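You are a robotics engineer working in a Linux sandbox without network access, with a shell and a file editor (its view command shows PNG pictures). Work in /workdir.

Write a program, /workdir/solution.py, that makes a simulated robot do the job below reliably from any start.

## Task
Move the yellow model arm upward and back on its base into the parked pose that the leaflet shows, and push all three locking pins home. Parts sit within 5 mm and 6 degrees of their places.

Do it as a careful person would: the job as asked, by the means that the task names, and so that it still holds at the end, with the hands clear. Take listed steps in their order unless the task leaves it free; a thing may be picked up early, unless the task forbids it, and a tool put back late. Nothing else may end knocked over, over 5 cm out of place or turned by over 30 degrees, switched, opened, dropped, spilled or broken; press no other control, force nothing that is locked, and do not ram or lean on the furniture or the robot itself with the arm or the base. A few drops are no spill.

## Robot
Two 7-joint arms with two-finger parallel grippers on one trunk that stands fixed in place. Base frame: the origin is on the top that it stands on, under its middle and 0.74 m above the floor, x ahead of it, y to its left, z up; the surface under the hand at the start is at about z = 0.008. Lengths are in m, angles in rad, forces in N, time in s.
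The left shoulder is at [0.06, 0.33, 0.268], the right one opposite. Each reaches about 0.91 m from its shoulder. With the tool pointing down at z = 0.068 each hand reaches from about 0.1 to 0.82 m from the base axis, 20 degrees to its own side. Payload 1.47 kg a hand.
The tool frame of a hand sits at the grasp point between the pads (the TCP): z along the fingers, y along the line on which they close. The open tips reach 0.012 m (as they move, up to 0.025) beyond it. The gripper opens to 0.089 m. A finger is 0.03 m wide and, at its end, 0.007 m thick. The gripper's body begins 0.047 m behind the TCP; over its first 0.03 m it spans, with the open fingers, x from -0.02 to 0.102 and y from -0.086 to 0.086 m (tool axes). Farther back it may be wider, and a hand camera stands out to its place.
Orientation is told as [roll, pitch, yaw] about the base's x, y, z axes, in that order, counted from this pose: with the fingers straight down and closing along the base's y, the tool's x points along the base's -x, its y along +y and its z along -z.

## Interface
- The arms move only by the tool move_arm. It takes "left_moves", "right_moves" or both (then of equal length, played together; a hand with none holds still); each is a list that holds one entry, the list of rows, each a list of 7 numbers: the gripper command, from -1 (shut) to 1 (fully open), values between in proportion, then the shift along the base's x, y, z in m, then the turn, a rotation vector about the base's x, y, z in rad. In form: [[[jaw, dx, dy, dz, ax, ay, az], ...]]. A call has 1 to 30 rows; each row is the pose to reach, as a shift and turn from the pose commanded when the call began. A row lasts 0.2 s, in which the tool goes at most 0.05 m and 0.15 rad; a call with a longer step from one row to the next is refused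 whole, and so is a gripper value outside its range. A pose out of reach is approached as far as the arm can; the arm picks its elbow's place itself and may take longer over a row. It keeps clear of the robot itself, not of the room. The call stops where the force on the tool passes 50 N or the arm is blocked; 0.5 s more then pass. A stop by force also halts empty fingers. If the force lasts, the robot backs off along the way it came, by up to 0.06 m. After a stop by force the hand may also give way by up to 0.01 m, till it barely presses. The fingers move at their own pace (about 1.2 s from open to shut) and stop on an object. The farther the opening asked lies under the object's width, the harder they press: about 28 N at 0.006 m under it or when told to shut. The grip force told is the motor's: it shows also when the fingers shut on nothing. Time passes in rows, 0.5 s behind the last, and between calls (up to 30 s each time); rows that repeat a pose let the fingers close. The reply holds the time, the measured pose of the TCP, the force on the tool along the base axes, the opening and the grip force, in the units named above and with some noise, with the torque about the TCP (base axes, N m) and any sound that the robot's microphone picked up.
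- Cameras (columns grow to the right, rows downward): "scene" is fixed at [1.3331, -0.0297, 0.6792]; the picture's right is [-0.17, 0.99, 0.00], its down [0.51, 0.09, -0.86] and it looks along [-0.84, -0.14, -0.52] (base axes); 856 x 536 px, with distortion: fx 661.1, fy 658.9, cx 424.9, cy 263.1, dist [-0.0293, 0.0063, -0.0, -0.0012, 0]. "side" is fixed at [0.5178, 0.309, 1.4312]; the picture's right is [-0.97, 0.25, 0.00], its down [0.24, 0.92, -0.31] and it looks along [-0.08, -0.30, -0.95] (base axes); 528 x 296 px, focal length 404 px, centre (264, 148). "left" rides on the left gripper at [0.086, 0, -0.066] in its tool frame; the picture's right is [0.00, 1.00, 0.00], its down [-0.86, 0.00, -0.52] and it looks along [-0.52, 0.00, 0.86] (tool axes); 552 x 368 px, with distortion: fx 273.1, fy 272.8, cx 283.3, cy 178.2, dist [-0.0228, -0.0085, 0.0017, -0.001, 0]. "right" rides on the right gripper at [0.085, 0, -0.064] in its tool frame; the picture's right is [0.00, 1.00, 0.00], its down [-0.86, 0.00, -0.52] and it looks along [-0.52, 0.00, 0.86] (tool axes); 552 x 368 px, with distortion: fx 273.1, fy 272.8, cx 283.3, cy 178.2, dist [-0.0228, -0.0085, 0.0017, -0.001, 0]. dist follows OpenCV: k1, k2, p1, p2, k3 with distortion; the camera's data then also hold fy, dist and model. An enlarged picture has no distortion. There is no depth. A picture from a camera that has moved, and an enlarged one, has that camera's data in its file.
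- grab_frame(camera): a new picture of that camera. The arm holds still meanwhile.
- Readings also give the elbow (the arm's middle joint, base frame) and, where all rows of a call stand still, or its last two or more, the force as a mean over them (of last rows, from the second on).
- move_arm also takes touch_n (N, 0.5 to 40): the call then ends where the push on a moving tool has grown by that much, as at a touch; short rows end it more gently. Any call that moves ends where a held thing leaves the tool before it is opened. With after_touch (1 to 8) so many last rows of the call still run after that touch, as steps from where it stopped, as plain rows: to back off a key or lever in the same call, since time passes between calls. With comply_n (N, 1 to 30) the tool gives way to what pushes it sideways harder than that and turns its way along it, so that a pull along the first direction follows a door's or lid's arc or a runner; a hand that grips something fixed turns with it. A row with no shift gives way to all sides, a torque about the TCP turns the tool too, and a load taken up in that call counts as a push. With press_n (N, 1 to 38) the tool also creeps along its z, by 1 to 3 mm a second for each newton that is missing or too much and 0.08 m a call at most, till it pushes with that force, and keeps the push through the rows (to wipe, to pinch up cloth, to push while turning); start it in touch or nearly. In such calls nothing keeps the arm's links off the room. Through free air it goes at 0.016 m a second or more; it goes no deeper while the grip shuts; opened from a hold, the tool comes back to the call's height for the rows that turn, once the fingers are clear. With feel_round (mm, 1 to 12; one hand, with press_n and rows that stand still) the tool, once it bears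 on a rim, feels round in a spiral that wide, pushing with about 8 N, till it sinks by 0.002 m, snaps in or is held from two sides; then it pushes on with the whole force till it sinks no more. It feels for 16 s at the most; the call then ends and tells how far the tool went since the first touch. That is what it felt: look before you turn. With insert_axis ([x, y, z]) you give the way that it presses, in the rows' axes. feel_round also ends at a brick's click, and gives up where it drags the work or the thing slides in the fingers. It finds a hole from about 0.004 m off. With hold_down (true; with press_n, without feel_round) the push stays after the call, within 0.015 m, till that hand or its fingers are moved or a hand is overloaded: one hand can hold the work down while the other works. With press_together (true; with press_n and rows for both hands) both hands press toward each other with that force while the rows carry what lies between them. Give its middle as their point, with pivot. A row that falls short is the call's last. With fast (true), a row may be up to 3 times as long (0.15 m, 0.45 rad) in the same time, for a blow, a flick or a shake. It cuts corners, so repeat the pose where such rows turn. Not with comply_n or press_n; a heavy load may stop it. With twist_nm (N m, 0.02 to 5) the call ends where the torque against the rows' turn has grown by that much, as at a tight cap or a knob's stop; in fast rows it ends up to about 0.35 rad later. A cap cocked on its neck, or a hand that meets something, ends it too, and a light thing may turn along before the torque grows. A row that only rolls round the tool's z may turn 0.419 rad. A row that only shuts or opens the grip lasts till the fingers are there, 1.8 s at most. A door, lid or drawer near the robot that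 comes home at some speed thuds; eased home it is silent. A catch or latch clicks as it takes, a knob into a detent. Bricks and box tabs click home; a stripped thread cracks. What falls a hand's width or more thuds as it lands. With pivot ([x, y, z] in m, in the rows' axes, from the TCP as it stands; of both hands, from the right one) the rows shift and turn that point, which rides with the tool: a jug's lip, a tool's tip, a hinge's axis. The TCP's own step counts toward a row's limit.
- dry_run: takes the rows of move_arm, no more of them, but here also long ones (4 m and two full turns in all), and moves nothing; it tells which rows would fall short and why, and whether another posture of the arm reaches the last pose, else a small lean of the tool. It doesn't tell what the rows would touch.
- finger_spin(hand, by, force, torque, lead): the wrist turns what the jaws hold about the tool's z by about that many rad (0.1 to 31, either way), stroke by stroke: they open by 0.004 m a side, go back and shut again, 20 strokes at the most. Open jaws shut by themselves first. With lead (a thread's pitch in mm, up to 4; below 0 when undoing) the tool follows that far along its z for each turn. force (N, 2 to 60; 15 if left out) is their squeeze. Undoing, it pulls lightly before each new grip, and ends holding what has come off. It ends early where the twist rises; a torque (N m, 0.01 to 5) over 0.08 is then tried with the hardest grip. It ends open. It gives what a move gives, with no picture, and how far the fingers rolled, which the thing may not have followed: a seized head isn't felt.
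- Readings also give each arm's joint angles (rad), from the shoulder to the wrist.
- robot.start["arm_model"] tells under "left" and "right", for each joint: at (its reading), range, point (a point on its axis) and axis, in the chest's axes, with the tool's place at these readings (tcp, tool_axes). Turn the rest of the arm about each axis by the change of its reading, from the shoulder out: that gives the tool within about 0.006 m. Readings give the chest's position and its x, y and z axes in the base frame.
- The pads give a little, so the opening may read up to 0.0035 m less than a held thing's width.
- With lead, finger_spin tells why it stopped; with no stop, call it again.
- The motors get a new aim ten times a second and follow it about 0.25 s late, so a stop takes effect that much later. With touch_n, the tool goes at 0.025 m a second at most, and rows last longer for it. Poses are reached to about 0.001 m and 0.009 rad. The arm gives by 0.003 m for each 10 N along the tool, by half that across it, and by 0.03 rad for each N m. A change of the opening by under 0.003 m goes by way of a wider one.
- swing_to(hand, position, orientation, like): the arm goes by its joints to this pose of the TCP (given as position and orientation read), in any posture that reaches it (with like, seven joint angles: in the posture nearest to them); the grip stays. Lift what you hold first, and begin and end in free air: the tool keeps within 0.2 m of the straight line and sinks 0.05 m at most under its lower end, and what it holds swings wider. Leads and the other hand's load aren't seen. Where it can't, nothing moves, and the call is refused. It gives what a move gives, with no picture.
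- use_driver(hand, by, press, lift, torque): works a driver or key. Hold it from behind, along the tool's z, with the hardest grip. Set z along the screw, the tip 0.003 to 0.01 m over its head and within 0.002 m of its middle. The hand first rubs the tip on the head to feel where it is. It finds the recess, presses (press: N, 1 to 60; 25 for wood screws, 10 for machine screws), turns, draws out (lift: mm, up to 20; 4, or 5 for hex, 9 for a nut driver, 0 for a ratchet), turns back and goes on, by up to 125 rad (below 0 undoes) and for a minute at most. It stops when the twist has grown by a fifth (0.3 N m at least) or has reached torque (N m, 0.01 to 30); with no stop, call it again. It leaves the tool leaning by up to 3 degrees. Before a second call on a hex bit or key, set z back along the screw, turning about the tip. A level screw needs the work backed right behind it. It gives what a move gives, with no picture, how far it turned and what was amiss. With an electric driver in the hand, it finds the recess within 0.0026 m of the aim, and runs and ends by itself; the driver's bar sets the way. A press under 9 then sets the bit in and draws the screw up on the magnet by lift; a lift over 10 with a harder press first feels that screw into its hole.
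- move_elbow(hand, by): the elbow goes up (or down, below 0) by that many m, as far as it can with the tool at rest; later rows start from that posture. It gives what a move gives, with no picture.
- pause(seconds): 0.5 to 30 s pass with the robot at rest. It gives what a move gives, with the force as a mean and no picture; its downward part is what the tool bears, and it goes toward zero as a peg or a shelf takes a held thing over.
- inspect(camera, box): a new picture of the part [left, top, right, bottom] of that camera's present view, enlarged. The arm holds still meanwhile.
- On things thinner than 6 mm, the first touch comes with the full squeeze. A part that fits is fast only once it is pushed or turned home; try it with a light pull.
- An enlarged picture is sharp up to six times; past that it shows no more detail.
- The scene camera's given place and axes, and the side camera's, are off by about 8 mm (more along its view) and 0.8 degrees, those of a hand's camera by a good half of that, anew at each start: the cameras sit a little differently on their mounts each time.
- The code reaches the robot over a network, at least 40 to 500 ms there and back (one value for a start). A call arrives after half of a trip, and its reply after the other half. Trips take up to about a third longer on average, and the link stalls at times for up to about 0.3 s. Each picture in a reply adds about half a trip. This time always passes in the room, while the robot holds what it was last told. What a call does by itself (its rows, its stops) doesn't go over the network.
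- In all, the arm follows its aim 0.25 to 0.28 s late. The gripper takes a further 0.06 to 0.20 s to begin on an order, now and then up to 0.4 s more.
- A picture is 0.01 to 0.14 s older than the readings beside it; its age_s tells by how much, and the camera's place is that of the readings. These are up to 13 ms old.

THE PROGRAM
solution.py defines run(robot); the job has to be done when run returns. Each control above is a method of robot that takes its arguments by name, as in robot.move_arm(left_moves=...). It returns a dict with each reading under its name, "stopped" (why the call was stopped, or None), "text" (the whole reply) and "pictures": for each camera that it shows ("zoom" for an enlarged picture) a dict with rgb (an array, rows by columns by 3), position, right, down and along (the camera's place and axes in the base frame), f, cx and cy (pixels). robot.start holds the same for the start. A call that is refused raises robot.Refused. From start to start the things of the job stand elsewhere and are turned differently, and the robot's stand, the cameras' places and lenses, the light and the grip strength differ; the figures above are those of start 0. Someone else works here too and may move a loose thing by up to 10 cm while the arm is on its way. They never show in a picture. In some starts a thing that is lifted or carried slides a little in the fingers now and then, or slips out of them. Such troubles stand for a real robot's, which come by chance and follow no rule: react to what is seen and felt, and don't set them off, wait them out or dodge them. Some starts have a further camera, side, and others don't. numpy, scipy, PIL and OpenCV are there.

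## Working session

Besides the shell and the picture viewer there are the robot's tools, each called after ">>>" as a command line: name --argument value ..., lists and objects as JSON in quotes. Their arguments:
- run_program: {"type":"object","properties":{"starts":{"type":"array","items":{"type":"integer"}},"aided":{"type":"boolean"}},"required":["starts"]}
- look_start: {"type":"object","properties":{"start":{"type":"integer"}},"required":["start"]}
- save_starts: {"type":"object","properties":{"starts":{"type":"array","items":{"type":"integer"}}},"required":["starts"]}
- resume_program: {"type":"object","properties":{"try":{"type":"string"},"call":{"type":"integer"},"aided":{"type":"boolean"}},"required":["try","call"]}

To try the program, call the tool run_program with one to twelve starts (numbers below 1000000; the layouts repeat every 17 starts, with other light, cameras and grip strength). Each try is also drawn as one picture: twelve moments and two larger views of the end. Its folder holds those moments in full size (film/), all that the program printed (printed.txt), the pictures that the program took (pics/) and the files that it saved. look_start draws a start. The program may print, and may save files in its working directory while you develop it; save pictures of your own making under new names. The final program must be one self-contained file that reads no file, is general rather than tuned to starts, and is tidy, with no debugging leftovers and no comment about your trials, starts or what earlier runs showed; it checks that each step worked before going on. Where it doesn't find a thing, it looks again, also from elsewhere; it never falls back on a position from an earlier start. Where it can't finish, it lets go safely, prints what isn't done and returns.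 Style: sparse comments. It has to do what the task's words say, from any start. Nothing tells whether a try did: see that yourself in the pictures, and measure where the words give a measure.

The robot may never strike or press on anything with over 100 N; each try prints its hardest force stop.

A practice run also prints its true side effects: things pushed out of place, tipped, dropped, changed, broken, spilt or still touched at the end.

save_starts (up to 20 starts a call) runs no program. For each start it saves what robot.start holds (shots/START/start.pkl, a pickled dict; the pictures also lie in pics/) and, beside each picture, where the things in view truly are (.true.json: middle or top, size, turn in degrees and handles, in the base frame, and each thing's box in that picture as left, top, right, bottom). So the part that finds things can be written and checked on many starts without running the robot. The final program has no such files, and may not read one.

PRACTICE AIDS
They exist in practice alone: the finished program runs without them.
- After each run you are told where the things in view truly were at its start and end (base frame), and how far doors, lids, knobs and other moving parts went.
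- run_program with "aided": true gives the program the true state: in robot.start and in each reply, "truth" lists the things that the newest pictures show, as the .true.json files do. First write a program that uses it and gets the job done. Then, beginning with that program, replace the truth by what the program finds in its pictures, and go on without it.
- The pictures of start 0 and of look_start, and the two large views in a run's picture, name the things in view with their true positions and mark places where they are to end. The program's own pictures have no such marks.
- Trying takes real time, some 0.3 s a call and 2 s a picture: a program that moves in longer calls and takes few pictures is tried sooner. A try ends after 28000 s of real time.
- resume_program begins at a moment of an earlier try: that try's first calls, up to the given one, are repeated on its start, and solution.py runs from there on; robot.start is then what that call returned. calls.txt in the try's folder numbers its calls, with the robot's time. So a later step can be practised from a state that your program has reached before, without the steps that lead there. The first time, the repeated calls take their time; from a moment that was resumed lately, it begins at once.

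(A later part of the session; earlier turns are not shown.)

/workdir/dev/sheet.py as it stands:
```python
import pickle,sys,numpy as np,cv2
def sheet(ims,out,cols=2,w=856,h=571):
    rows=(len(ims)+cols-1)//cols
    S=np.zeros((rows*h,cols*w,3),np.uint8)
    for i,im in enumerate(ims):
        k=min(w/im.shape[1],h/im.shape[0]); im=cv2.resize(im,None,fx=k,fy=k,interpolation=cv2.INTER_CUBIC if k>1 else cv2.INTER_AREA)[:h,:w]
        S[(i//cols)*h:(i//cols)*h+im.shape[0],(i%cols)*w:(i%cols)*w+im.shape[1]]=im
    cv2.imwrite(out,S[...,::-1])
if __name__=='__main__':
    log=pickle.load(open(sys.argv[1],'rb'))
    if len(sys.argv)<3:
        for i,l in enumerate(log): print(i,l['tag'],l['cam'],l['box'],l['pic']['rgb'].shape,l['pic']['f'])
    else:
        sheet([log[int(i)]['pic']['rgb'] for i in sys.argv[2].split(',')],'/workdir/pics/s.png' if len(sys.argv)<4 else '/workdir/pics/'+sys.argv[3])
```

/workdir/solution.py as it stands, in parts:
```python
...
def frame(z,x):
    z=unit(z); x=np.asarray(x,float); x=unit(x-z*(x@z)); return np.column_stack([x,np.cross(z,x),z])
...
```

```bash
mkdir -p /workdir/src; cd /workdir/src
cat > a_base.py <<'E'
"""Park the yellow training arm as its leaflet shows and push the three locking pins home."""
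import warnings
from functools import lru_cache

import cv2
import numpy as np
from scipy.ndimage import gaussian_filter1d
from scipy.spatial import ConvexHull
from scipy.spatial.transform import Rotation

MM = 0.001
DEG = np.pi / 180
EX, EY, EZ = np.eye(3)
HANDS = ("left", "right")
TOOL_DOWN = np.diag([-1.0, 1.0, -1.0])


class Trouble(Exception):
    """A step did not go as planned."""


# ---------------------------------------------------------------- geometry

def unit(v):
    v = np.asarray(v, float)
    return v / np.maximum(np.linalg.norm(v, axis=-1, keepdims=True), 1e-12)


def cross(a, b):
    return a[..., [1, 2, 0]] * b[..., [2, 0, 1]] - a[..., [2, 0, 1]] * b[..., [1, 2, 0]]


def rot(v):
    return Rotation.from_rotvec(v).as_matrix()


def rotvec(R):
    return Rotation.from_matrix(R).as_rotvec()


def pose(p=(0, 0, 0), R=np.eye(3)):
    T = np.eye(4)
    T[:3, :3], T[:3, 3] = R, p
    return T


def axes(z, x):
    z = unit(z)
    x = unit(x - z * (x @ z))
    return np.column_stack([x, cross(z, x), z])


def square_to(d):
    return axes(d, np.eye(3)[np.argmin(np.abs(d))])


def place(T, points):
    return np.asarray(points) @ T[:3, :3].T + T[:3, 3]


def moved(T, shift):
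    return pose(T[:3, 3] + shift, T[:3, :3])


def inv(T):
    return np.linalg.inv(T)


def dense(poses, step=0.02, turn=0.08):
    out = [poses[0]]
    for B in poses[1:]:
        A = out[-1]
        d, w = B[:3, 3] - A[:3, 3], rotvec(B[:3, :3] @ A[:3, :3].T)
        n = max(1, int(np.ceil(max(np.linalg.norm(d) / step, np.linalg.norm(w) / turn) - 1e-6)))
        s = np.arange(1, n + 1)[:, None] / n
        out += [pose(p, R) for p, R in zip(A[:3, 3] + s * d, rot(s * w) @ A[:3, :3])]
    return np.array(out)


def circle(u, v, r, n=32):
    a = np.arange(n) * 2 * np.pi / n
    return np.c_[u + r * np.cos(a), v + r * np.sin(a)]


def oblong(u0, u1, v0, v1, cut=0):
    corners = [(u, v, np.sign(u0 + u1 - 2 * u), np.sign(v0 + v1 - 2 * v)) for u in (u0, u1) for v in (v0, v1)]
    return np.unique([p for u, v, a, b in corners for p in ((u + a * cut, v), (u, v + b * cut))], axis=0)


def prism(outline, low, high, axis, bevel=0):
    """Corners in m of a prism given in mm; with a bevel, outline is a function of the inset."""
    layers = [(low, outline), (high, outline)] if not bevel else [
        (low, outline(bevel)), (low + bevel, outline(0)), (high - bevel, outline(0)), (high, outline(bevel))]
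    return np.vstack([np.insert(np.asarray(o, float), axis, h, axis=1) for h, o in layers]) * MM


def box(x0, x1, y0, y1, z0, z1):
    return prism(oblong(x0, x1, y0, y1), z0, z1, 2)


class Solid:
    """A convex body. Its colour is Yellow, blacK, Light, Steel, Red or Grey."""

    def __init__(self, name, corners, colour="G", planes=None):
        self.name, self.corners, self.colour = name, corners, colour
        self.planes = np.unique(ConvexHull(corners).equations.round(7), axis=0) if planes is None else planes
        self.low, self.high = corners.min(0), corners.max(0)

    def at(self, T):
        normals = self.planes[:, :3] @ T[:3, :3].T
        planes = np.c_[normals, self.planes[:, 3] - normals @ T[:3, 3]]
        return Solid(self.name, place(T, self.corners), self.colour, planes)

    def skin(self, spacing):
        points = []
        for a, b, c in self.corners[ConvexHull(self.corners).simplices]:
            n = int(np.ceil(max(map(np.linalg.norm, (b - a, c - b, a - c))) / spacing * 2))
            i, j = np.triu_indices(n + 1)
            points.append(a + np.outer(i, b - a) / n + np.outer(n - j, c - a) / n)
        points = np.vstack(points)
        first = np.unique(np.round(points / spacing), axis=0, return_index=True)[1]
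        return np.vstack([self.corners, points[first]])


def gap(points, radii, solids, enough=0.03):
    """Least free distance from each row of balls to the solids."""
    flat = points.reshape(-1, 3)
    r = np.broadcast_to(radii, points.shape[:-1]).reshape(-1)
    best = np.full(len(flat), enough)
    reach = (r + enough)[:, None]
    low, high = flat - reach, flat + reach
    all_low, all_high = low.min(0), high.max(0)
    for s in solids:
        if (all_high < s.low).any() or (all_low > s.high).any():
            continue
        near = np.flatnonzero(((high > s.low) & (low < s.high)).all(1))
        if len(near):
            d = (flat[near] @ s.planes[:, :3].T + s.planes[:, 3]).max(1) - r[near]
            best[near] = np.minimum(best[near], d)
    return best.reshape(points.shape[:-1]).min(-1)


def first_hit(solids, eye, rays):
    """Index of the solid that each ray meets first, or -1."""
    depth = np.full((len(solids) + 1, len(rays)), np.inf)
    depth[-1] = 1e9
    for i, s in enumerate(solids):
        middle = (s.low + s.high) / 2 - eye
        near = np.flatnonzero(np.linalg.norm(cross(rays, middle), axis=1) < np.linalg.norm(s.high - s.low) / 2)
        slope = rays[near] @ s.planes[:, :3].T
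        t = -(s.planes[:, :3] @ eye + s.planes[:, 3]) / np.where(np.abs(slope) < 1e-12, 1e-12, slope)
        enter, leave = np.where(slope < 0, t, -np.inf).max(1), np.where(slope >= 0, t, np.inf).min(1)
        depth[i, near] = np.where((enter < leave) & (enter > 0), enter, np.inf)
    hit = depth.argmin(0)
    return np.where(hit == len(solids), -1, hit)


E
cat > b_things.py <<'E'
# ---------------------------------------------------------------- the things of the job

# Model frame: origin on the table under the turret's axis, x to the pallet, y to the pin side.
# Joints: turret, upper arm, forearm, wrist. Each link's z runs along it.
TURRET, UPPER, FORE, WRIST = range(4)
JOINT_NAMES = ("turret", "upper arm", "forearm", "wrist")
WORKING = np.array([28, -55, -98, -27]) * DEG
PARKED = np.array([0, 18, -148, 35]) * DEG
LINK_LENGTHS = (0.128, 0.170, 0.140)


def rounded(*discs):
    return lambda inset: np.vstack([circle(u, v, r - inset) for u, v, r in discs])


def tapered(disc, half_width, height):
    return lambda inset: np.vstack([rounded(disc)(inset), [[s * (half_width - inset), height] for s in (-1, 1)]])


MODEL = [(link, Solid(name, corners, colour)) for link, name, colour, corners in (
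    (0, "plate", "L", prism(oblong(-105, 255, -99, 185, 4), 0, 8, 2)),
    (0, "flange", "K", prism(oblong(-90, 90, -90, 90, 16), 8, 15, 2)),
    (0, "block", "K", prism(oblong(-76, 76, -76, 76, 14), 15, 56, 2)),
    (1, "disc", "Y", prism(rounded((0, 0, 48), (-52.5, 52.5, 13)), 57, 72, 2, 1.5)),
    (1, "upright", "Y", prism(tapered((0, 128, 42), 42, 72), -26, -2, 1, 2)),
    (1, "motor", "K", prism(rounded((0, 128, 21)), -60, -26, 1, 1.5)),
    (2, "upper", "Y", prism(rounded((0, 0, 30), (0, 170, 23)), 0, 24, 1, 2)),
    (2, "cap", "K", prism(rounded((0, 0, 15)), 23, 28, 1, 1)),
    (2, "cap", "K", prism(rounded((0, 170, 15)), 23, 28, 1, 1)),
    (2, "label", "K", box(-9, 9, 24, 24.2, 56, 114)),
    (3, "elbow", "Y", prism(rounded((0, 0, 42)), -26, -2, 1, 2)),
    (3, "fore", "Y", prism(tapered((0, 140, 14), 21, 36), -26, -2, 1, 2)),
    (3, "motor", "K", prism(rounded((0, 0, 17)), -52, -26, 1, 1.5)),
    (4, "wrist", "K", prism(tapered((0, 0, 15), 12, 24), 0.5, 23.5, 1, 2)),
    (4, "palm", "K", prism(lambda i: oblong(i - 19, 19 - i, 24 + i, 42 - i), 0, 24, 1, 1)),
    (4, "claw", "S", box(5.5, 13.5, 6, 18, 42, 66)),
    (4, "claw", "S", box(-13.5, -5.5, 6, 18, 42, 66)))]

# Name, link, mouth and way in of each hole, in the leaflet's order.
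HOLES = (("turret pin", 1, np.array([-52, 52, 72]) * MM, -EZ),
         ("shoulder pin", 2, np.array([0, 24, 31]) * MM, -EY),
         ("elbow pin", 2, np.array([0, 24, 139]) * MM, -EY))

# The bench that the model is screwed to, in the model frame.
TABLE = Solid("table", box(-1500, 1500, -700, 250, -60, 0))
FIXTURES = [Solid("pegboard", box(-1500, 1500, -700, -570, 0, 1200)),
            Solid("pallet", box(105, 240, 35, 175, 0, 45)),
            Solid("leaflet", box(100, 800, -570, -100, 0, 290)),
            Solid("leaflet", box(290, 800, -100, 100, 0, 290))]
# The robot's camera post, in the base frame.
POST = [Solid("post", prism(circle(0, 0, 55, 12), 0, 80, 2)),
        Solid("post", box(-125, 85, -50, 50, 60, 125)),
        Solid("post", np.vstack([box(-30, 30, -30, 30, 100, 101), box(-255, -195, -30, 30, 1000, 1001)]))]

# Pin frame: origin in the middle of the head, z to the tip.
HEAD_R, HEAD_HALF, SHAFT_R, PIN_TIP = 9 * MM, 11 * MM, 4 * MM, 55 * MM
SHAFT = PIN_TIP - HEAD_HALF
PIN = [Solid("head", prism(rounded((0, 0, 9)), -11, 11, 2, 1), "R"),
       Solid("shaft", np.vstack([prism(circle(0, 0, 4), 11, 51, 2), prism(circle(0, 0, 2.5), 54, 55, 2)]), "S")]
RACK = Solid("rack", prism(oblong(-70, 70, -30, 30, 8), 0, 34, 2))


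def link_frames(state):
    """Frames of base, turret, upper arm, forearm and wrist for (x, y, z, yaw, four joints)."""
    def turned(angle, i, j, p=(0, 0, 0)):
        T = pose(p)
        T[i, i] = T[j, j] = np.cos(angle)
        T[j, i], T[i, j] = np.sin(angle), -np.sin(angle)
        return T

    frames = [turned(state[3], 0, 1, state[:3])]
    frames.append(frames[0] @ turned(state[4], 0, 1))
    for length, angle in zip(LINK_LENGTHS, state[5:8]):
        frames.append(frames[-1] @ turned(angle, 0, 2, length * EZ))
    return frames


def model_solids(state):
    frames = link_frames(state)
    return [solid.at(frames[link]) for link, solid in MODEL]


def pin_solids(T):
    return [solid.at(T) for solid in PIN]


# ---------------------------------------------------------------- the robot's body

PAD_HALF = 16 * MM
FULL_WIDTH = 0.089
HAND_CAMERA = pose([0.086, 0, -0.066], axes(np.array([-0.517, 0, 0.856]), EY))


def fingertip(width):
    """How far the tips reach beyond the TCP."""
    return np.sqrt(0.055 ** 2 - (width / 2 - 0.009) ** 2) - 0.030


@lru_cache(None)
def gripper_solids(width_mm):
    half, tip = width_mm / 2, fingertip(width_mm * MM) / MM
    knuckle = [np.interp(width_mm, (0, 36, 89), v) for v in ((53, 68, 89), (-38, -50, -67))]
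    solids = []
    for side in (1, -1):
        mirror = np.array([1, side, 1])
        linkage = [(half + 4, tip - 40), (half + 18, tip - 40), (half + 33, tip - 56), knuckle,
                   (knuckle[0], knuckle[1] - 12), (40, -80), (8, -60)]
        solids += [Solid("pad", box(-16, 16, half, half + 7, tip - 40, tip) * mirror, "K"),
                   Solid("pad", box(-8, 8, half + 7, half + 14, tip - 46, tip - 8) * mirror, "K"),
                   Solid("linkage", prism(linkage, -14, 14, 0) * mirror, "K")]
    return solids + [
        Solid("body", np.vstack([box(-22, 27, -51, 51, -48, -47), box(-37, 37, -51, 51, -152, -100)])),
        Solid("body", box(-58, -34, -17, 17, -119, -81)),
        Solid("body", prism(circle(0, 0, 55, 10), -200, -150, 2)),
        Solid("camera", prism([(75, -77), (97, -66), (109, -87), (88, -103), (35, -130), (35, -112)], -15, 15, 1))]


@lru_cache(None)
def gripper_skin(width_mm):
    """Points on the gripper and the berth that each needs."""
    grain = {"pad": (5, 0), "linkage": (12, 3), "body": (18, 8), "camera": (12, 6)}
    skins = [(s.skin(grain[s.name][0] * MM), grain[s.name][1] * MM) for s in gripper_solids(width_mm)]
    return np.vstack([p for p, _ in skins]), np.concatenate([np.full(len(p), r) for p, r in skins])


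def tool_gap(poses, width, solids, held=None, enough=0.03):
    points, radii = gripper_skin(round(width / MM))
    if held is not None:
        points = np.vstack([points, place(held, np.outer(np.linspace(0, 0.051, 9), EZ))])
        radii = np.r_[radii, HEAD_R, HEAD_R, np.full(7, SHAFT_R)]
    poses = np.asarray(poses)
    return gap(points @ poses[:, :3, :3].transpose(0, 2, 1) + poses[:, None, :3, 3], radii, solids, enough)


class Arm:
    """Kinematics of one arm, for many postures at once."""

    # Balls that cover the links: between which joints, how far along, and radius.
    BALLS = np.array([(0, 0, 0, 0.09), (0, 2, 0.35, 0.085), (0, 2, 0.7, 0.08), (2, 3, 0.5, 0.095),
                      (3, 4, 0.25, 0.08), (3, 4, 0.5, 0.07), (3, 4, 0.75, 0.07), (4, 4, 0, 0.078),
                      (4, 6, 0.5, 0.068), (7, 7, 0, 0.062), (6, 6, 0, 0.052)])

    def __init__(self, start, hand):
        model = start["arm_model"][hand]
        chest = pose(start["chest position"], np.array(start["chest axes"]).T)
        self.zero, self.limits = np.array(model["at"]), np.array(model["range"])
        self.points = place(chest, model["point"])
        self.axes = unit(np.array(model["axis"]) @ chest[:3, :3].T)
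        self.tool = chest @ pose(model["tcp"], rot(rotvec(np.array(model["tool_axes"]).T)))
        self.skew = np.array([np.cross(np.eye(3), a) for a in self.axes])
        x, y = self.points[0, :2] / MM
        self.column = Solid("column", prism(circle(x, y, 68, 16), 0, 300, 2))

    def forward(self, Q):
        d = (Q - self.zero)[..., None, None]
        turns = np.eye(3) + np.sin(d) * self.skew + (1 - np.cos(d)) * (self.skew @ self.skew)
        T, points, directions = np.tile(np.eye(4), (len(Q), 1, 1)), [], []
        for i, point in enumerate(self.points):
            points.append(T[:, :3, :3] @ point + T[:, :3, 3])
            directions.append(T[:, :3, :3] @ self.axes[i])
            T[:, :3, :3] = T[:, :3, :3] @ turns[:, i]
            T[:, :3, 3] = points[-1] - T[:, :3, :3] @ point
        return T @ self.tool, np.stack(points, 1), np.stack(directions, 1)

    def correction(self, Q, goal, damping=1e-5):
        T, points, directions = self.forward(Q)
        J = np.concatenate([cross(directions, T[:, None, :3, 3] - points), directions], 2)
        error = np.c_[goal[:3, 3] - T[:, :3, 3], rotvec(goal[:3, :3] @ T[:, :3, :3].transpose(0, 2, 1))]
        dq = J @ np.linalg.solve(J.transpose(0, 2, 1) @ J + damping * np.eye(6), error[..., None])
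        return dq[..., 0], np.abs(error).max(1)

    def postures(self, goal, near):
        """Postures of the elbow-up kind that reach a pose."""
        rng = np.random.default_rng(0)
        way = goal[:2, 3] - self.points[0, :2]
        heading = np.arctan2(way[1], way[0]) * np.sign(self.axes[0, 2])
        Q = np.array([heading, 0.2, 0, 1.8, 0, 1.0, 0]) + rng.uniform(-1, 1, (60, 7)) * [.9, .7, 1, .6, 2.4, .9, 3]
        Q[0] = near
        for i in range(36):
            dq, error = self.correction(Q, goal, 1e-3 if i < 24 else 1e-5)
            Q = Q + dq / np.maximum(1, np.abs(dq).max(1) / 0.5)[:, None]
            Q = np.clip(Q, self.limits[:, 0] + 0.05, self.limits[:, 1] - 0.05)
        Q = Q[(error < 2e-4) & (np.abs(Q[:, 2]) < 1.5)]
        return Q[np.sort(np.unique(np.round(Q / 0.3), axis=0, return_index=True)[1])]

    def follow(self, Q, poses):
        """Joint paths along the poses as the robot would take them, and their room to limits and singularities."""
        paths, room = [], np.full(len(Q), 0.5)
        for T in poses:
            before = Q
            for _ in range(2):
                dq, error = self.correction(Q, T)
                Q = Q + np.clip(dq, -1, 1)
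            room = np.minimum(room, np.minimum(Q - self.limits[:, 0], self.limits[:, 1] - Q).min(1))
            room = np.minimum(room, np.minimum(Q[:, 3] - 0.62, 0.45 - np.abs(Q - before).max(1)))
            room[error > 0.01] = -1
            paths.append(Q)
        return np.stack(paths, 1), room

    def balls(self, Q):
        T, points, _ = self.forward(Q)
        points = np.concatenate([points, (points[:, 6] - 0.097 * T[:, :3, 2])[:, None]], 1)
        a, b, share, radii = self.BALLS.T
        a, b = points[:, a.astype(int)], points[:, b.astype(int)]
        return T, a + (b - a) * share[:, None], radii

    def link_gap(self, Q, solids):
        T, centres, radii = self.balls(Q)
        hand = np.array([[0, 0, -0.01], [0, 0, -0.08], [0.085, 0, -0.085]]) @ T[:, :3, :3].transpose(0, 2, 1)
        far = np.concatenate([centres[:, 7:], hand + T[:, None, :3, 3]], 1)
        reach = np.r_[radii[7:], 0.035, 0.055, 0.03][:, None] + radii[:3] - 0.015
        own = (np.linalg.norm(far[:, :, None] - centres[:, None, :3], axis=3) - reach).min((1, 2))
        return np.minimum.reduce([gap(centres[:, 1:], radii[1:], solids, 0.06), own,
                                  gap(centres[:, 6:], radii[6:], [self.column], 0.06)])

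    def solids(self, q, width):
        T, centres, radii = self.balls(q[None])
        ball = unit([p for p in np.ndindex(3, 3, 3) if p != (1, 1, 1)] - np.ones(3)) * 1.1
        return ([Solid("arm", c + r * ball) for c, r in zip(centres[0], radii)] + [self.column]
                + [s.at(T[0]) for s in gripper_solids(round(width / MM))])


E
cat > c_hand.py <<'E'
# ---------------------------------------------------------------- moving a hand

class Hand:
    """One arm of the robot: its readings, its moves and the planning of them."""

    def __init__(self, job, name):
        self.job, self.name = job, name
        self.arm = Arm(job.robot.start, name)
        self.aim = self.pose
        self.opening = FULL_WIDTH if self.width > 0.085 else self.width
        self.held = None

    def read(self, what):
        return np.array(self.job.state[f"{self.name}_{what}"], float)

    @property
    def pose(self):
        return pose(self.read("position"), Rotation.from_euler("xyz", self.read("orientation")).as_matrix() @ TOOL_DOWN)

    @property
    def joints(self):
        return self.read("joint angles")

    @property
    def width(self):
        return float(np.clip(self.read("width"), 0, FULL_WIDTH))

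    @property
    def force(self):
        return self.read("ft_force")

    def rows(self, poses):
        jaw = 2 * self.opening / FULL_WIDTH - 1
        return {f"{self.name}_moves": [[[float(v) for v in (
            jaw, *(T[:3, 3] - self.aim[:3, 3]), *rotvec(T[:3, :3] @ self.aim[:3, :3].T))] for T in poses]]}

    def move(self, poses, step=0.03, turn=0.12, settle=0, **options):
        """Go straight through the poses. Returns why the robot stopped early, or None."""
        todo = list(dense([self.aim, *poses], step, turn)[1:]) + [poses[-1]] * settle
        while todo:
            part, todo = todo[:30], todo[30:]
            self.job.state = self.job.robot.move_arm(**self.rows(part), **options)
            stopped = self.job.state["stopped"]
            self.aim = self.pose if stopped or "press_n" in options else part[-1]
            if stopped:
                return stopped
        return None

    def go(self, poses, **options):
        stopped = self.move(poses, **options)
        if stopped:
            raise Trouble(f"the {self.name} hand was stopped: {stopped}")
        if np.linalg.norm(self.pose[:3, 3] - self.aim[:3, 3]) > 0.012:
            self.aim = self.pose
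            raise Trouble(f"the {self.name} hand fell short")

    def grip(self, width):
        if abs(width - self.opening) > 1e-4:
            self.opening = width
            self.move([self.aim], settle=1)

    def feel(self):
        """The mean force on the tool at rest."""
        self.job.state = self.job.robot.pause(seconds=0.8)
        return self.force

    def reaches(self, poses):
        reply = self.job.robot.dry_run(**self.rows(poses))
        return not any("fall short" in key for key in reply)

    def choose_posture(self, poses, solids):
        """The best posture in which to begin a run of poses, with its cost; None if there is none."""
        path = dense(poses, 0.03, 0.12)
        Q = self.arm.postures(path[0], self.joints)
        if not len(Q):
            return None
        paths, room = self.arm.follow(Q, path)
        paths, room = paths[room > 0.08], room[room > 0.08]
        if not len(paths):
            return None
        free = self.arm.link_gap(paths.reshape(-1, 7), solids).reshape(len(paths), -1).min(1)
        cost = (2 * (1 - free / 0.06) ** 2 + 2 * (1 - np.minimum(room / 0.3, 1)) ** 2
                + 0.4 * np.abs(paths[:, :, 2]).max(1) + 0.1 * np.abs(paths[:, 0] - self.joints).sum(1))
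        cost[free < 0.005] = np.inf
        return (cost.min(), paths[cost.argmin(), 0]) if np.isfinite(cost.min()) else None

    def can_follow(self, poses, solids):
        paths, room = self.arm.follow(self.joints[None], dense([self.aim, *poses], 0.03, 0.12))
        return room[0] > 0.02 and self.arm.link_gap(paths[0], solids).min() > -0.005

    def joint_route(self, goal, solids):
        """Corners of a free way in joint space, by two trees that grow toward each other."""
        def margins(Q):
            return np.c_[self.arm.link_gap(Q, solids),
                         tool_gap(self.arm.forward(Q)[0], self.width, solids + [self.arm.column], self.held)]

        ends = np.array([self.joints, goal])
        tight = np.minimum(margins(ends) - 0.003, 0.02)

        def free(a, b):
            Q = np.linspace(a, b, int(np.abs(b - a).max() / 0.05) + 2)
            away = np.abs(Q[:, None] - ends).max(2)
            need = np.minimum((tight + 0.04 * away[..., None]).min(1), 0.02)
            return all((margins(Q[i::4]) >= need[i::4]).all() for i in (2, 0, 1, 3) if i < len(Q))

        if free(*ends):
            return ends
        rng = np.random.default_rng(1)
        weights = np.array([2, 2, 1.5, 1.5, 1, 1, 0.5])
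        trees = [[[ends[0]]], [[ends[1]]]]
        for i in range(1200):
            share = rng.uniform()
            target = ends[0] * share + ends[1] * (1 - share) + rng.normal(size=7) * (0.3 + i / 800)
            target = np.clip(target, self.arm.limits[:, 0] + 0.1, self.arm.limits[:, 1] - 0.1)
            grown = []
            for tree in trees[::1 if i % 2 else -1]:
                branch = min(tree, key=lambda b: np.linalg.norm((b[-1] - target) * weights))
                if not grown:
                    target = branch[-1] + (target - branch[-1]) / max(1, np.abs(target - branch[-1]).max() / 0.7)
                if not free(branch[-1], target):
                    break
                tree.append(branch + [target])
                grown.append(tree)
            if len(grown) == 2:
                corners, route = trees[0][-1] + trees[1][-1][-2::-1], [ends[0]]
                while len(corners) > 1:
                    skip = next(k for k in range(len(corners) - 1, 0, -1) if k == 1 or free(corners[0], corners[k]))
                    corners = corners[skip:]
                    route.append(corners[0])
                return route
        raise Trouble(f"the {self.name} arm finds no free way")

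    def swing(self, goal, solids):
        """Go to a posture by the joints, in short legs so that the arm keeps to the planned way."""
        if np.abs(goal - self.joints).max() < 0.03:
            return
        route = self.joint_route(goal, solids)
        for a, b in zip(route, route[1:]):
            legs = int(np.abs((b - a) * [2, 2, 1.5, 1.5, 1, 1, 0.7]).max() / 0.9) + 1
            for q in np.linspace(a, b, legs + 1)[1:]:
                T = self.arm.forward(q[None])[0][0]
                with warnings.catch_warnings():
                    warnings.simplefilter("ignore")
                    angles = Rotation.from_matrix(T[:3, :3] @ TOOL_DOWN).as_euler("xyz")
                try:
                    self.job.state = self.job.robot.swing_to(
                        hand=self.name, position=T[:3, 3].tolist(), orientation=angles.tolist(), like=q.tolist())
                except self.job.robot.Refused as refusal:
                    raise Trouble(f"the {self.name} arm would not swing: {refusal}")
                self.aim = self.pose
                if self.job.state["stopped"]:
                    raise Trouble(f"the {self.name} arm was stopped: {self.job.state['stopped']}")


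E
cat > ../dev/x1.py <<'E'
import pickle
class J:
    def __init__(s,robot): s.robot=robot; s.state=robot.start; s.log=[]
def grasp_in_tool(t,side):
    d=np.array([side*np.cos(t),0,np.sin(t)]); down=np.array([-side*np.sin(t),0,np.cos(t)])
    corner=np.array([-side*PAD_HALF,0,.025]); a=corner-down*.0075
    s0=-.0075*np.tan(t); s1=min(2*PAD_HALF/np.cos(t)+s0,.0075/max(np.tan(t),1e-6))
    return pose(a+d*(s0+s1)/2,axes(d,down))
def run(robot):
    j=J(robot); L=Hand(j,'left'); Rr=Hand(j,'right')
    st=np.r_[.3957,-.1836,0,-45*DEG,PARKED]; F=link_frames(st); M=F[0]
    room=[s.at(M) for s in [TABLE]+FIXTURES]+POST+model_solids(st)+Rr.arm.solids(Rr.joints,.089)+[RACK.at(M@pose([-.252,-.058,0],rot(EZ*161*DEG)))]
    sc=robot.grab_frame(camera='scene'); tr=sc['truth']; sc=sc['pictures']['scene']
    def px(P):
        q=np.array(P)-sc['position']; return np.array([q@sc['right'],q@sc['down']])/(q@sc['along'])*sc['f']+[sc['cx'],sc['cy']]
    def snap(cam,box,tag):
        r=robot.inspect(camera=cam,box=[int(b) for b in box]); j.log.append(dict(tag=tag,cam=cam,box=box,pic=r['pictures']['zoom'],state={k:v for k,v in j.state.items() if k not in('pictures','arm_model')},truth=r.get('truth')))
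        return r['truth']
    def scene(P,tag): c=px(P); return snap('scene',[c[0]-80,c[1]-50,c[0]+80,c[1]+50],tag)
    def pin(tr,near):
        x=min([x for x in tr if x['name']=='locking pin'],key=lambda x:np.linalg.norm(np.array(x['centre'])-near)); print('   pin',x['centre'],x['yaw'],x['tilt']); return x
    def sh(tag): print(tag,j.state['time_s'],'F',L.force,'w',L.width,L.read('grasp_force'),'lag',((L.pose-L.aim)[:3,3]*1000).round(1),j.state['stopped'],[s for s in j.state['text'].split('\n') if 'ound' in s])
    near=place(M,[-.162,.125,.009])
    for t,side in ((0,-1),(20,-1),(0,1),(25,1)):
        x=pin(scene(near,'lying'),near); a=(x['yaw']+90)*DEG; d=np.array([np.cos(a),np.sin(a),0]); near=np.array(x['centre'])
        P=pose(near-d*.022,axes(d,-EZ)); G=grasp_in_tool(t*DEG,side); T=P@inv(G); up=moved(T,EZ*.10)
        print('grasp',t,side,G[:3,3],tool_gap([T],.032,room))
        c=L.choose_posture([up,T],room); print(c)
        L.grip(.032); L.swing(c[1],room); print('dev',(L.joints-c[1]).round(2),j.state['time_s'])
        L.go([up]); snap('left',[150,50,420,230],'above')
        L.go([moved(T,EZ*.012)]); L.go([T],step=.006); sh('down')
        L.grip(0); sh('shut'); pin(snap('left',[130,120,430,368] if side>0 else [190,80,380,230],'held'),near)
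        L.go([up]); sh('up'); pin(snap('left',[130,120,430,368] if side>0 else [190,80,380,230],'lifted'),near); print('   expect',place(L.pose@G,EZ*.022).round(4))
        scene(near+EZ*.1,'lifted')
        L.go([moved(T,EZ*.012)]); L.go([T],step=.006); sh('down'); L.grip(.032); sh('open'); L.go([up]); j.state=robot.pause(seconds=3)
    pin(scene(near,'lying'),near)
    pickle.dump(j.log,open('log.pkl','wb'))
E
cat a_base.py b_things.py c_hand.py ../dev/x1.py > ../solution.py; cd ..; python3 -c "
import solution as s,time
t=time.time(); print(len(s.gripper_skin(32)[0]),time.time()-t)"
```

```text
1106 0.014614343643188477
```

>>> resume_program --try "runs/007_start5" --call 106 --aided true

```text
start 5: the program ran to its end; ended at 184 s after 82 calls; force stops 0; side effects: none; picture: runs/008_start5/film.png
truly, at the start (base frame, m): locking pin middle [0.193, -0.123, 0.009], turned -65.0 degrees; locking pin middle [0.277, 0.203, 0.009], turned -3.0 degrees; locking pin middle [0.37, 0.019, 0.009], turned -58.0 degrees; model forearm middle [0.538, -0.245, 0.196], turned to -98.0 degrees (shut -148.0, open -60.0); model upper arm middle [0.46, -0.19, 0.172], turned to -55.0 degrees (shut -55.0, open 18.0); model turret middle [0.39, -0.192, 0.1], turned to 28.0 degrees (shut -40.0, open 60.0); model wrist middle [0.593, -0.233, 0.08], turned to -27.0 degrees (shut -50.0, open 35.0); locking pin rack middle [0.177, -0.047, 0.017], turned 116.0 degrees
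truly, at the end (base frame, m): locking pin middle [0.193, -0.123, 0.009], turned -65.0 degrees; locking pin middle [0.278, 0.202, 0.009], turned -2.0 degrees; locking pin middle [0.37, 0.019, 0.009], turned -58.0 degrees; locking pin rack middle [0.177, -0.047, 0.017], turned 116.0 degrees; model wrist middle [0.458, -0.23, 0.2], turned to 35.2 degrees (shut -50.0, open 35.0); model upper arm middle [0.388, -0.158, 0.201], turned to 18.3 degrees (shut -55.0, open 18.0); model turret middle [0.387, -0.188, 0.1], turned to 0.1 degrees (shut -40.0, open 60.0); model forearm middle [0.365, -0.176, 0.269], turned to -147.3 degrees (shut -148.0, open -60.0); leaflet middle [0.668, -0.671, 0.133], turned 116.0 degrees
truly, parts that move: model forearm turns from -148 (shut) to -60 (open) degrees: -98 at the start, -148.3 to -98 on the way, -147.3 at the end; model upper arm turns from -55 (shut) to 18 (open) degrees: -55 at the start, -55 to 18.3 on the way, 18.3 at the end; model turret turns from -40 (shut) to 60 (open) degrees: 28 at the start, 0.1 to 33.1 on the way, 0.1 at the end; model wrist turns from -50 (shut) to 35 (open) degrees: -27 at the start, -27.5 to 35.3 on the way, 35.2 at the end
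7, 0.203, 0.11] -3.0 90
   expect [0.2771 0.2029 0.1092]
down 113.1 F [-0.4 -0.2 -0.9] w 0.0177 27.6 lag [-0.4 -0.8  0.4] None []
open 114.5 F [ 0.9  0.  -0.9] w 0.0316 0.0 lag [-0.4 -0.7  0.4] None []
   pin [0.277, 0.203, 0.009] -3.0 90
grasp 20 -1 [0.00503573 0.         0.02100933] [0.0019203]
(np.float64(1.2752106763423618), array([ 0.81643663,  0.18040438,  0.06561842,  2.24277386,  2.84997188,
       -1.00147735,  2.59398659]))
dev [-0.01 -0.    0.02  0.   -0.   -0.    0.01] 132.4
down 135.3 F [-0.1  0.4 -0.5] w 0.0316 0.1 lag [-0.3  0.5 -1.3] None []
shut 136.7 F [-0.2 -0.1  0.9] w 0.0177 28.1 lag [-0.2  0.5 -0.7] None []
   pin [0.277, 0.203, 0.009] -3.0 90
up 138.1 F [ 0.5 -0.4  1.1] w 0.0177 28.0 lag [-0.3  1.1  0.5] None []
   pin [0.276, 0.204, 0.108] -3.0 88
   expect [0.2766 0.2041 0.1095]
down 140.4 F [-0.2  0.6  4.6] w 0.0177 27.8 lag [-0.7  1.3  0.9] None []
open 141.7 F [-1.1  0.1  0.1] w 0.0315 0.1 lag [0.1 0.8 0.2] None []
   pin [0.277, 0.203, 0.009] -2.0 90
grasp 0 1 [0.     0.     0.0175] [0.00194727]
(np.float64(2.1217202598993192), array([-0.4403938 , -1.10245418,  1.03786386,  2.80884586,  0.92780237,
        1.28871059,  1.39282732]))
dev [ 0.03  0.04 -0.02  0.01 -0.02 -0.04  0.02] 151.6
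down 155.3 F [-1.2  0.6 -0.4] w 0.0315 0.0 lag [-0.1 -0.5  0.5] None []
shut 156.8 F [ 0.1 -0.6  0.7] w 0.0175 27.7 lag [-0.2 -0.6  0.5] None []
   pin [0.277, 0.203, 0.009] -2.0 90
up 158.4 F [-0.1  0.6  0. ] w 0.0175 28.1 lag [-0.1 -0.3  0.4] None []
   pin [0.277, 0.203, 0.107] -3.0 87
   expect [0.2768 0.2027 0.1095]
down 160.6 F [-0.6  0.5  6.7] w 0.0175 27.9 lag [ 0.6 -1.4  1.6] None []
open 162.2 F [ 0.   0.7 -0.3] w 0.0316 0.1 lag [ 0.6 -1.2  1.7] None []
   pin [0.278, 0.202, 0.009] -2.0 90
grasp 25 1 [-0.00712674  0.          0.02086233] [0.00190537]
(np.float64(0.4728240305436361), array([ 0.76362452, -0.30428078,  0.08285432,  2.64177731, -0.30053796,
        1.1436036 ,  2.54703636]))
dev [-0.04 -0.    0.04  0.    0.01 -0.   -0.01] 169.7
down 172.7 F [-0.5 -0.2  0. ] w 0.0316 0.0 lag [-0.4  0.2 -0.7] None []
shut 174.2 F [ 0.7  0.6 -0.3] w 0.0177 28.3 lag [-0.3  0.2 -0.6] None []
   pin [0.278, 0.202, 0.009] -2.0 90
up 175.7 F [ 0.1 -0.4  0.1] w 0.0177 28.1 lag [-0.2  0.5 -0.5] None []
   pin [0.278, 0.202, 0.109] -2.0 90
   expect [0.2777 0.2025 0.1084]
down 177.9 F [ 0.6 -1.   0.2] w 0.0177 27.9 lag [ 0.1  0.4 -0.1] None []
open 179.3 F [-1.2  0.5  0.3] w 0.0318 0.0 lag [ 0.1  0.4 -0.1] None []
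   pin [0.278, 0.202, 0.009] -2.0 90
```

```bash
cd /workdir; ls src runs; head -14 runs/008_start5/printed.txt; cd dev; python3 sheet.py ../runs/008_start5/log.pkl; python3 - <<'E'
import pickle
from sheet import sheet
log=pickle.load(open('../runs/008_start5/log.pkl','rb'))
sheet([log[i]['pic']['rgb'] for i in (1,3,4,6,8,9,11,13,14,16,18,19)],'../pics/s.png',3,600,400)
E
```

```text
runs:
002_start0
003_start0
004_start5
005_start13
005_start15
005_start7
006_start5
007_start5
008_start5

src:
a_base.py
b_things.py
c_hand.py
   pin [0.277, 0.203, 0.009] -3.0 90
grasp 0 -1 [0.     0.     0.0175] [0.00194727]
(np.float64(2.3349913089898253), array([-0.92016149, -0.28132256,  1.34406734,  2.41787851, -2.7642593 ,
       -0.82508661,  1.67083032]))
dev [-0.01 -0.03 -0.01  0.01  0.03 -0.01 -0.04] 105.1
down 108.0 F [ 0.6 -0.7 -0.2] w 0.0321 0.1 lag [-0.  -0.8 -0.5] None []
shut 109.4 F [0.1 0.3 0.5] w 0.0177 27.4 lag [-0.  -0.8 -0.6] None []
   pin [0.277, 0.203, 0.009] -3.0 90
up 110.8 F [-0.1 -0.2 -0.2] w 0.0177 27.8 lag [ 0.1 -0.1  0.1] None []
   pin [0.277, 0.203, 0.11] -3.0 90
   expect [0.2771 0.2029 0.1092]
down 113.1 F [-0.4 -0.2 -0.9] w 0.0177 27.6 lag [-0.4 -0.8  0.4] None []
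open 114.5 F [ 0.9  0.  -0.9] w 0.0316 0.0 lag [-0.4 -0.7  0.4] None []
   pin [0.277, 0.203, 0.009] -3.0 90
0 lying scene [np.float64(402.89581166085395), np.float64(341.49320459907665), np.float64(562.895811660854), np.float64(441.49320459907665)] (537, 856, 3) 3746.6
1 above left [150, 50, 420, 230] (372, 552, 3) 550.2
2 held left [190, 80, 380, 230] (372, 552, 3) 672.3
3 lifted left [190, 80, 380, 230] (372, 552, 3) 672.3
4 lifted scene [np.float64(572.028066629936), np.float64(328.08492720662997), np.float64(732.028066629936), np.float64(428.08492720662997)] (537, 856, 3) 3717.8
5 lying scene [np.float64(557.6958966784885), np.float64(386.6073167635441), np.float64(717.6958966784885), np.float64(486.6073167635441)] (537, 856, 3) 3706.8
6 above left [150, 50, 420, 230] (372, 552, 3) 550.2
7 held left [190, 80, 380, 230] (372, 552, 3) 672.3
8 lifted left [190, 80, 380, 230] (372, 552, 3) 672.3
9 lifted scene [np.float64(572.028066629936), np.float64(328.08492720662997), np.float64(732.028066629936), np.float64(428.08492720662997)] (537, 856, 3) 3717.8
10 lying scene [np.float64(557.6958966784885), np.float64(386.6073167635441), np.float64(717.6958966784885), np.float64(486.6073167635441)] (537, 856, 3) 3706.8
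11 above left [150, 50, 420, 230] (372, 552, 3) 550.2
12 held left [130, 120, 430, 368] (372, 552, 3) 401.8
13 lifted left [130, 120, 430, 368] (372, 552, 3) 401.8
14 lifted scene [np.float64(572.028066629936), np.float64(328.08492720662997), np.float64(732.028066629936), np.float64(428.08492720662997)] (537, 856, 3) 3717.8
15 lying scene [np.float64(557.6958966784885), np.float64(386.6073167635441), np.float64(717.6958966784885), np.float64(486.6073167635441)] (537, 856, 3) 3706.8
16 above left [150, 50, 420, 230] (372, 552, 3) 550.2
17 held left [130, 120, 430, 368] (372, 552, 3) 401.8
18 lifted left [130, 120, 430, 368] (372, 552, 3) 401.8
19 lifted scene [np.float64(570.8077848804311), np.float64(328.01803534881606), np.float64(730.8077848804311), np.float64(428.01803534881606)] (537, 856, 3) 3717.8
20 lying scene [np.float64(556.5541262854528), np.float64(386.53844847821574), np.float64(716.5541262854528), np.float64(486.53844847821574)] (537, 856, 3) 3706.8
```

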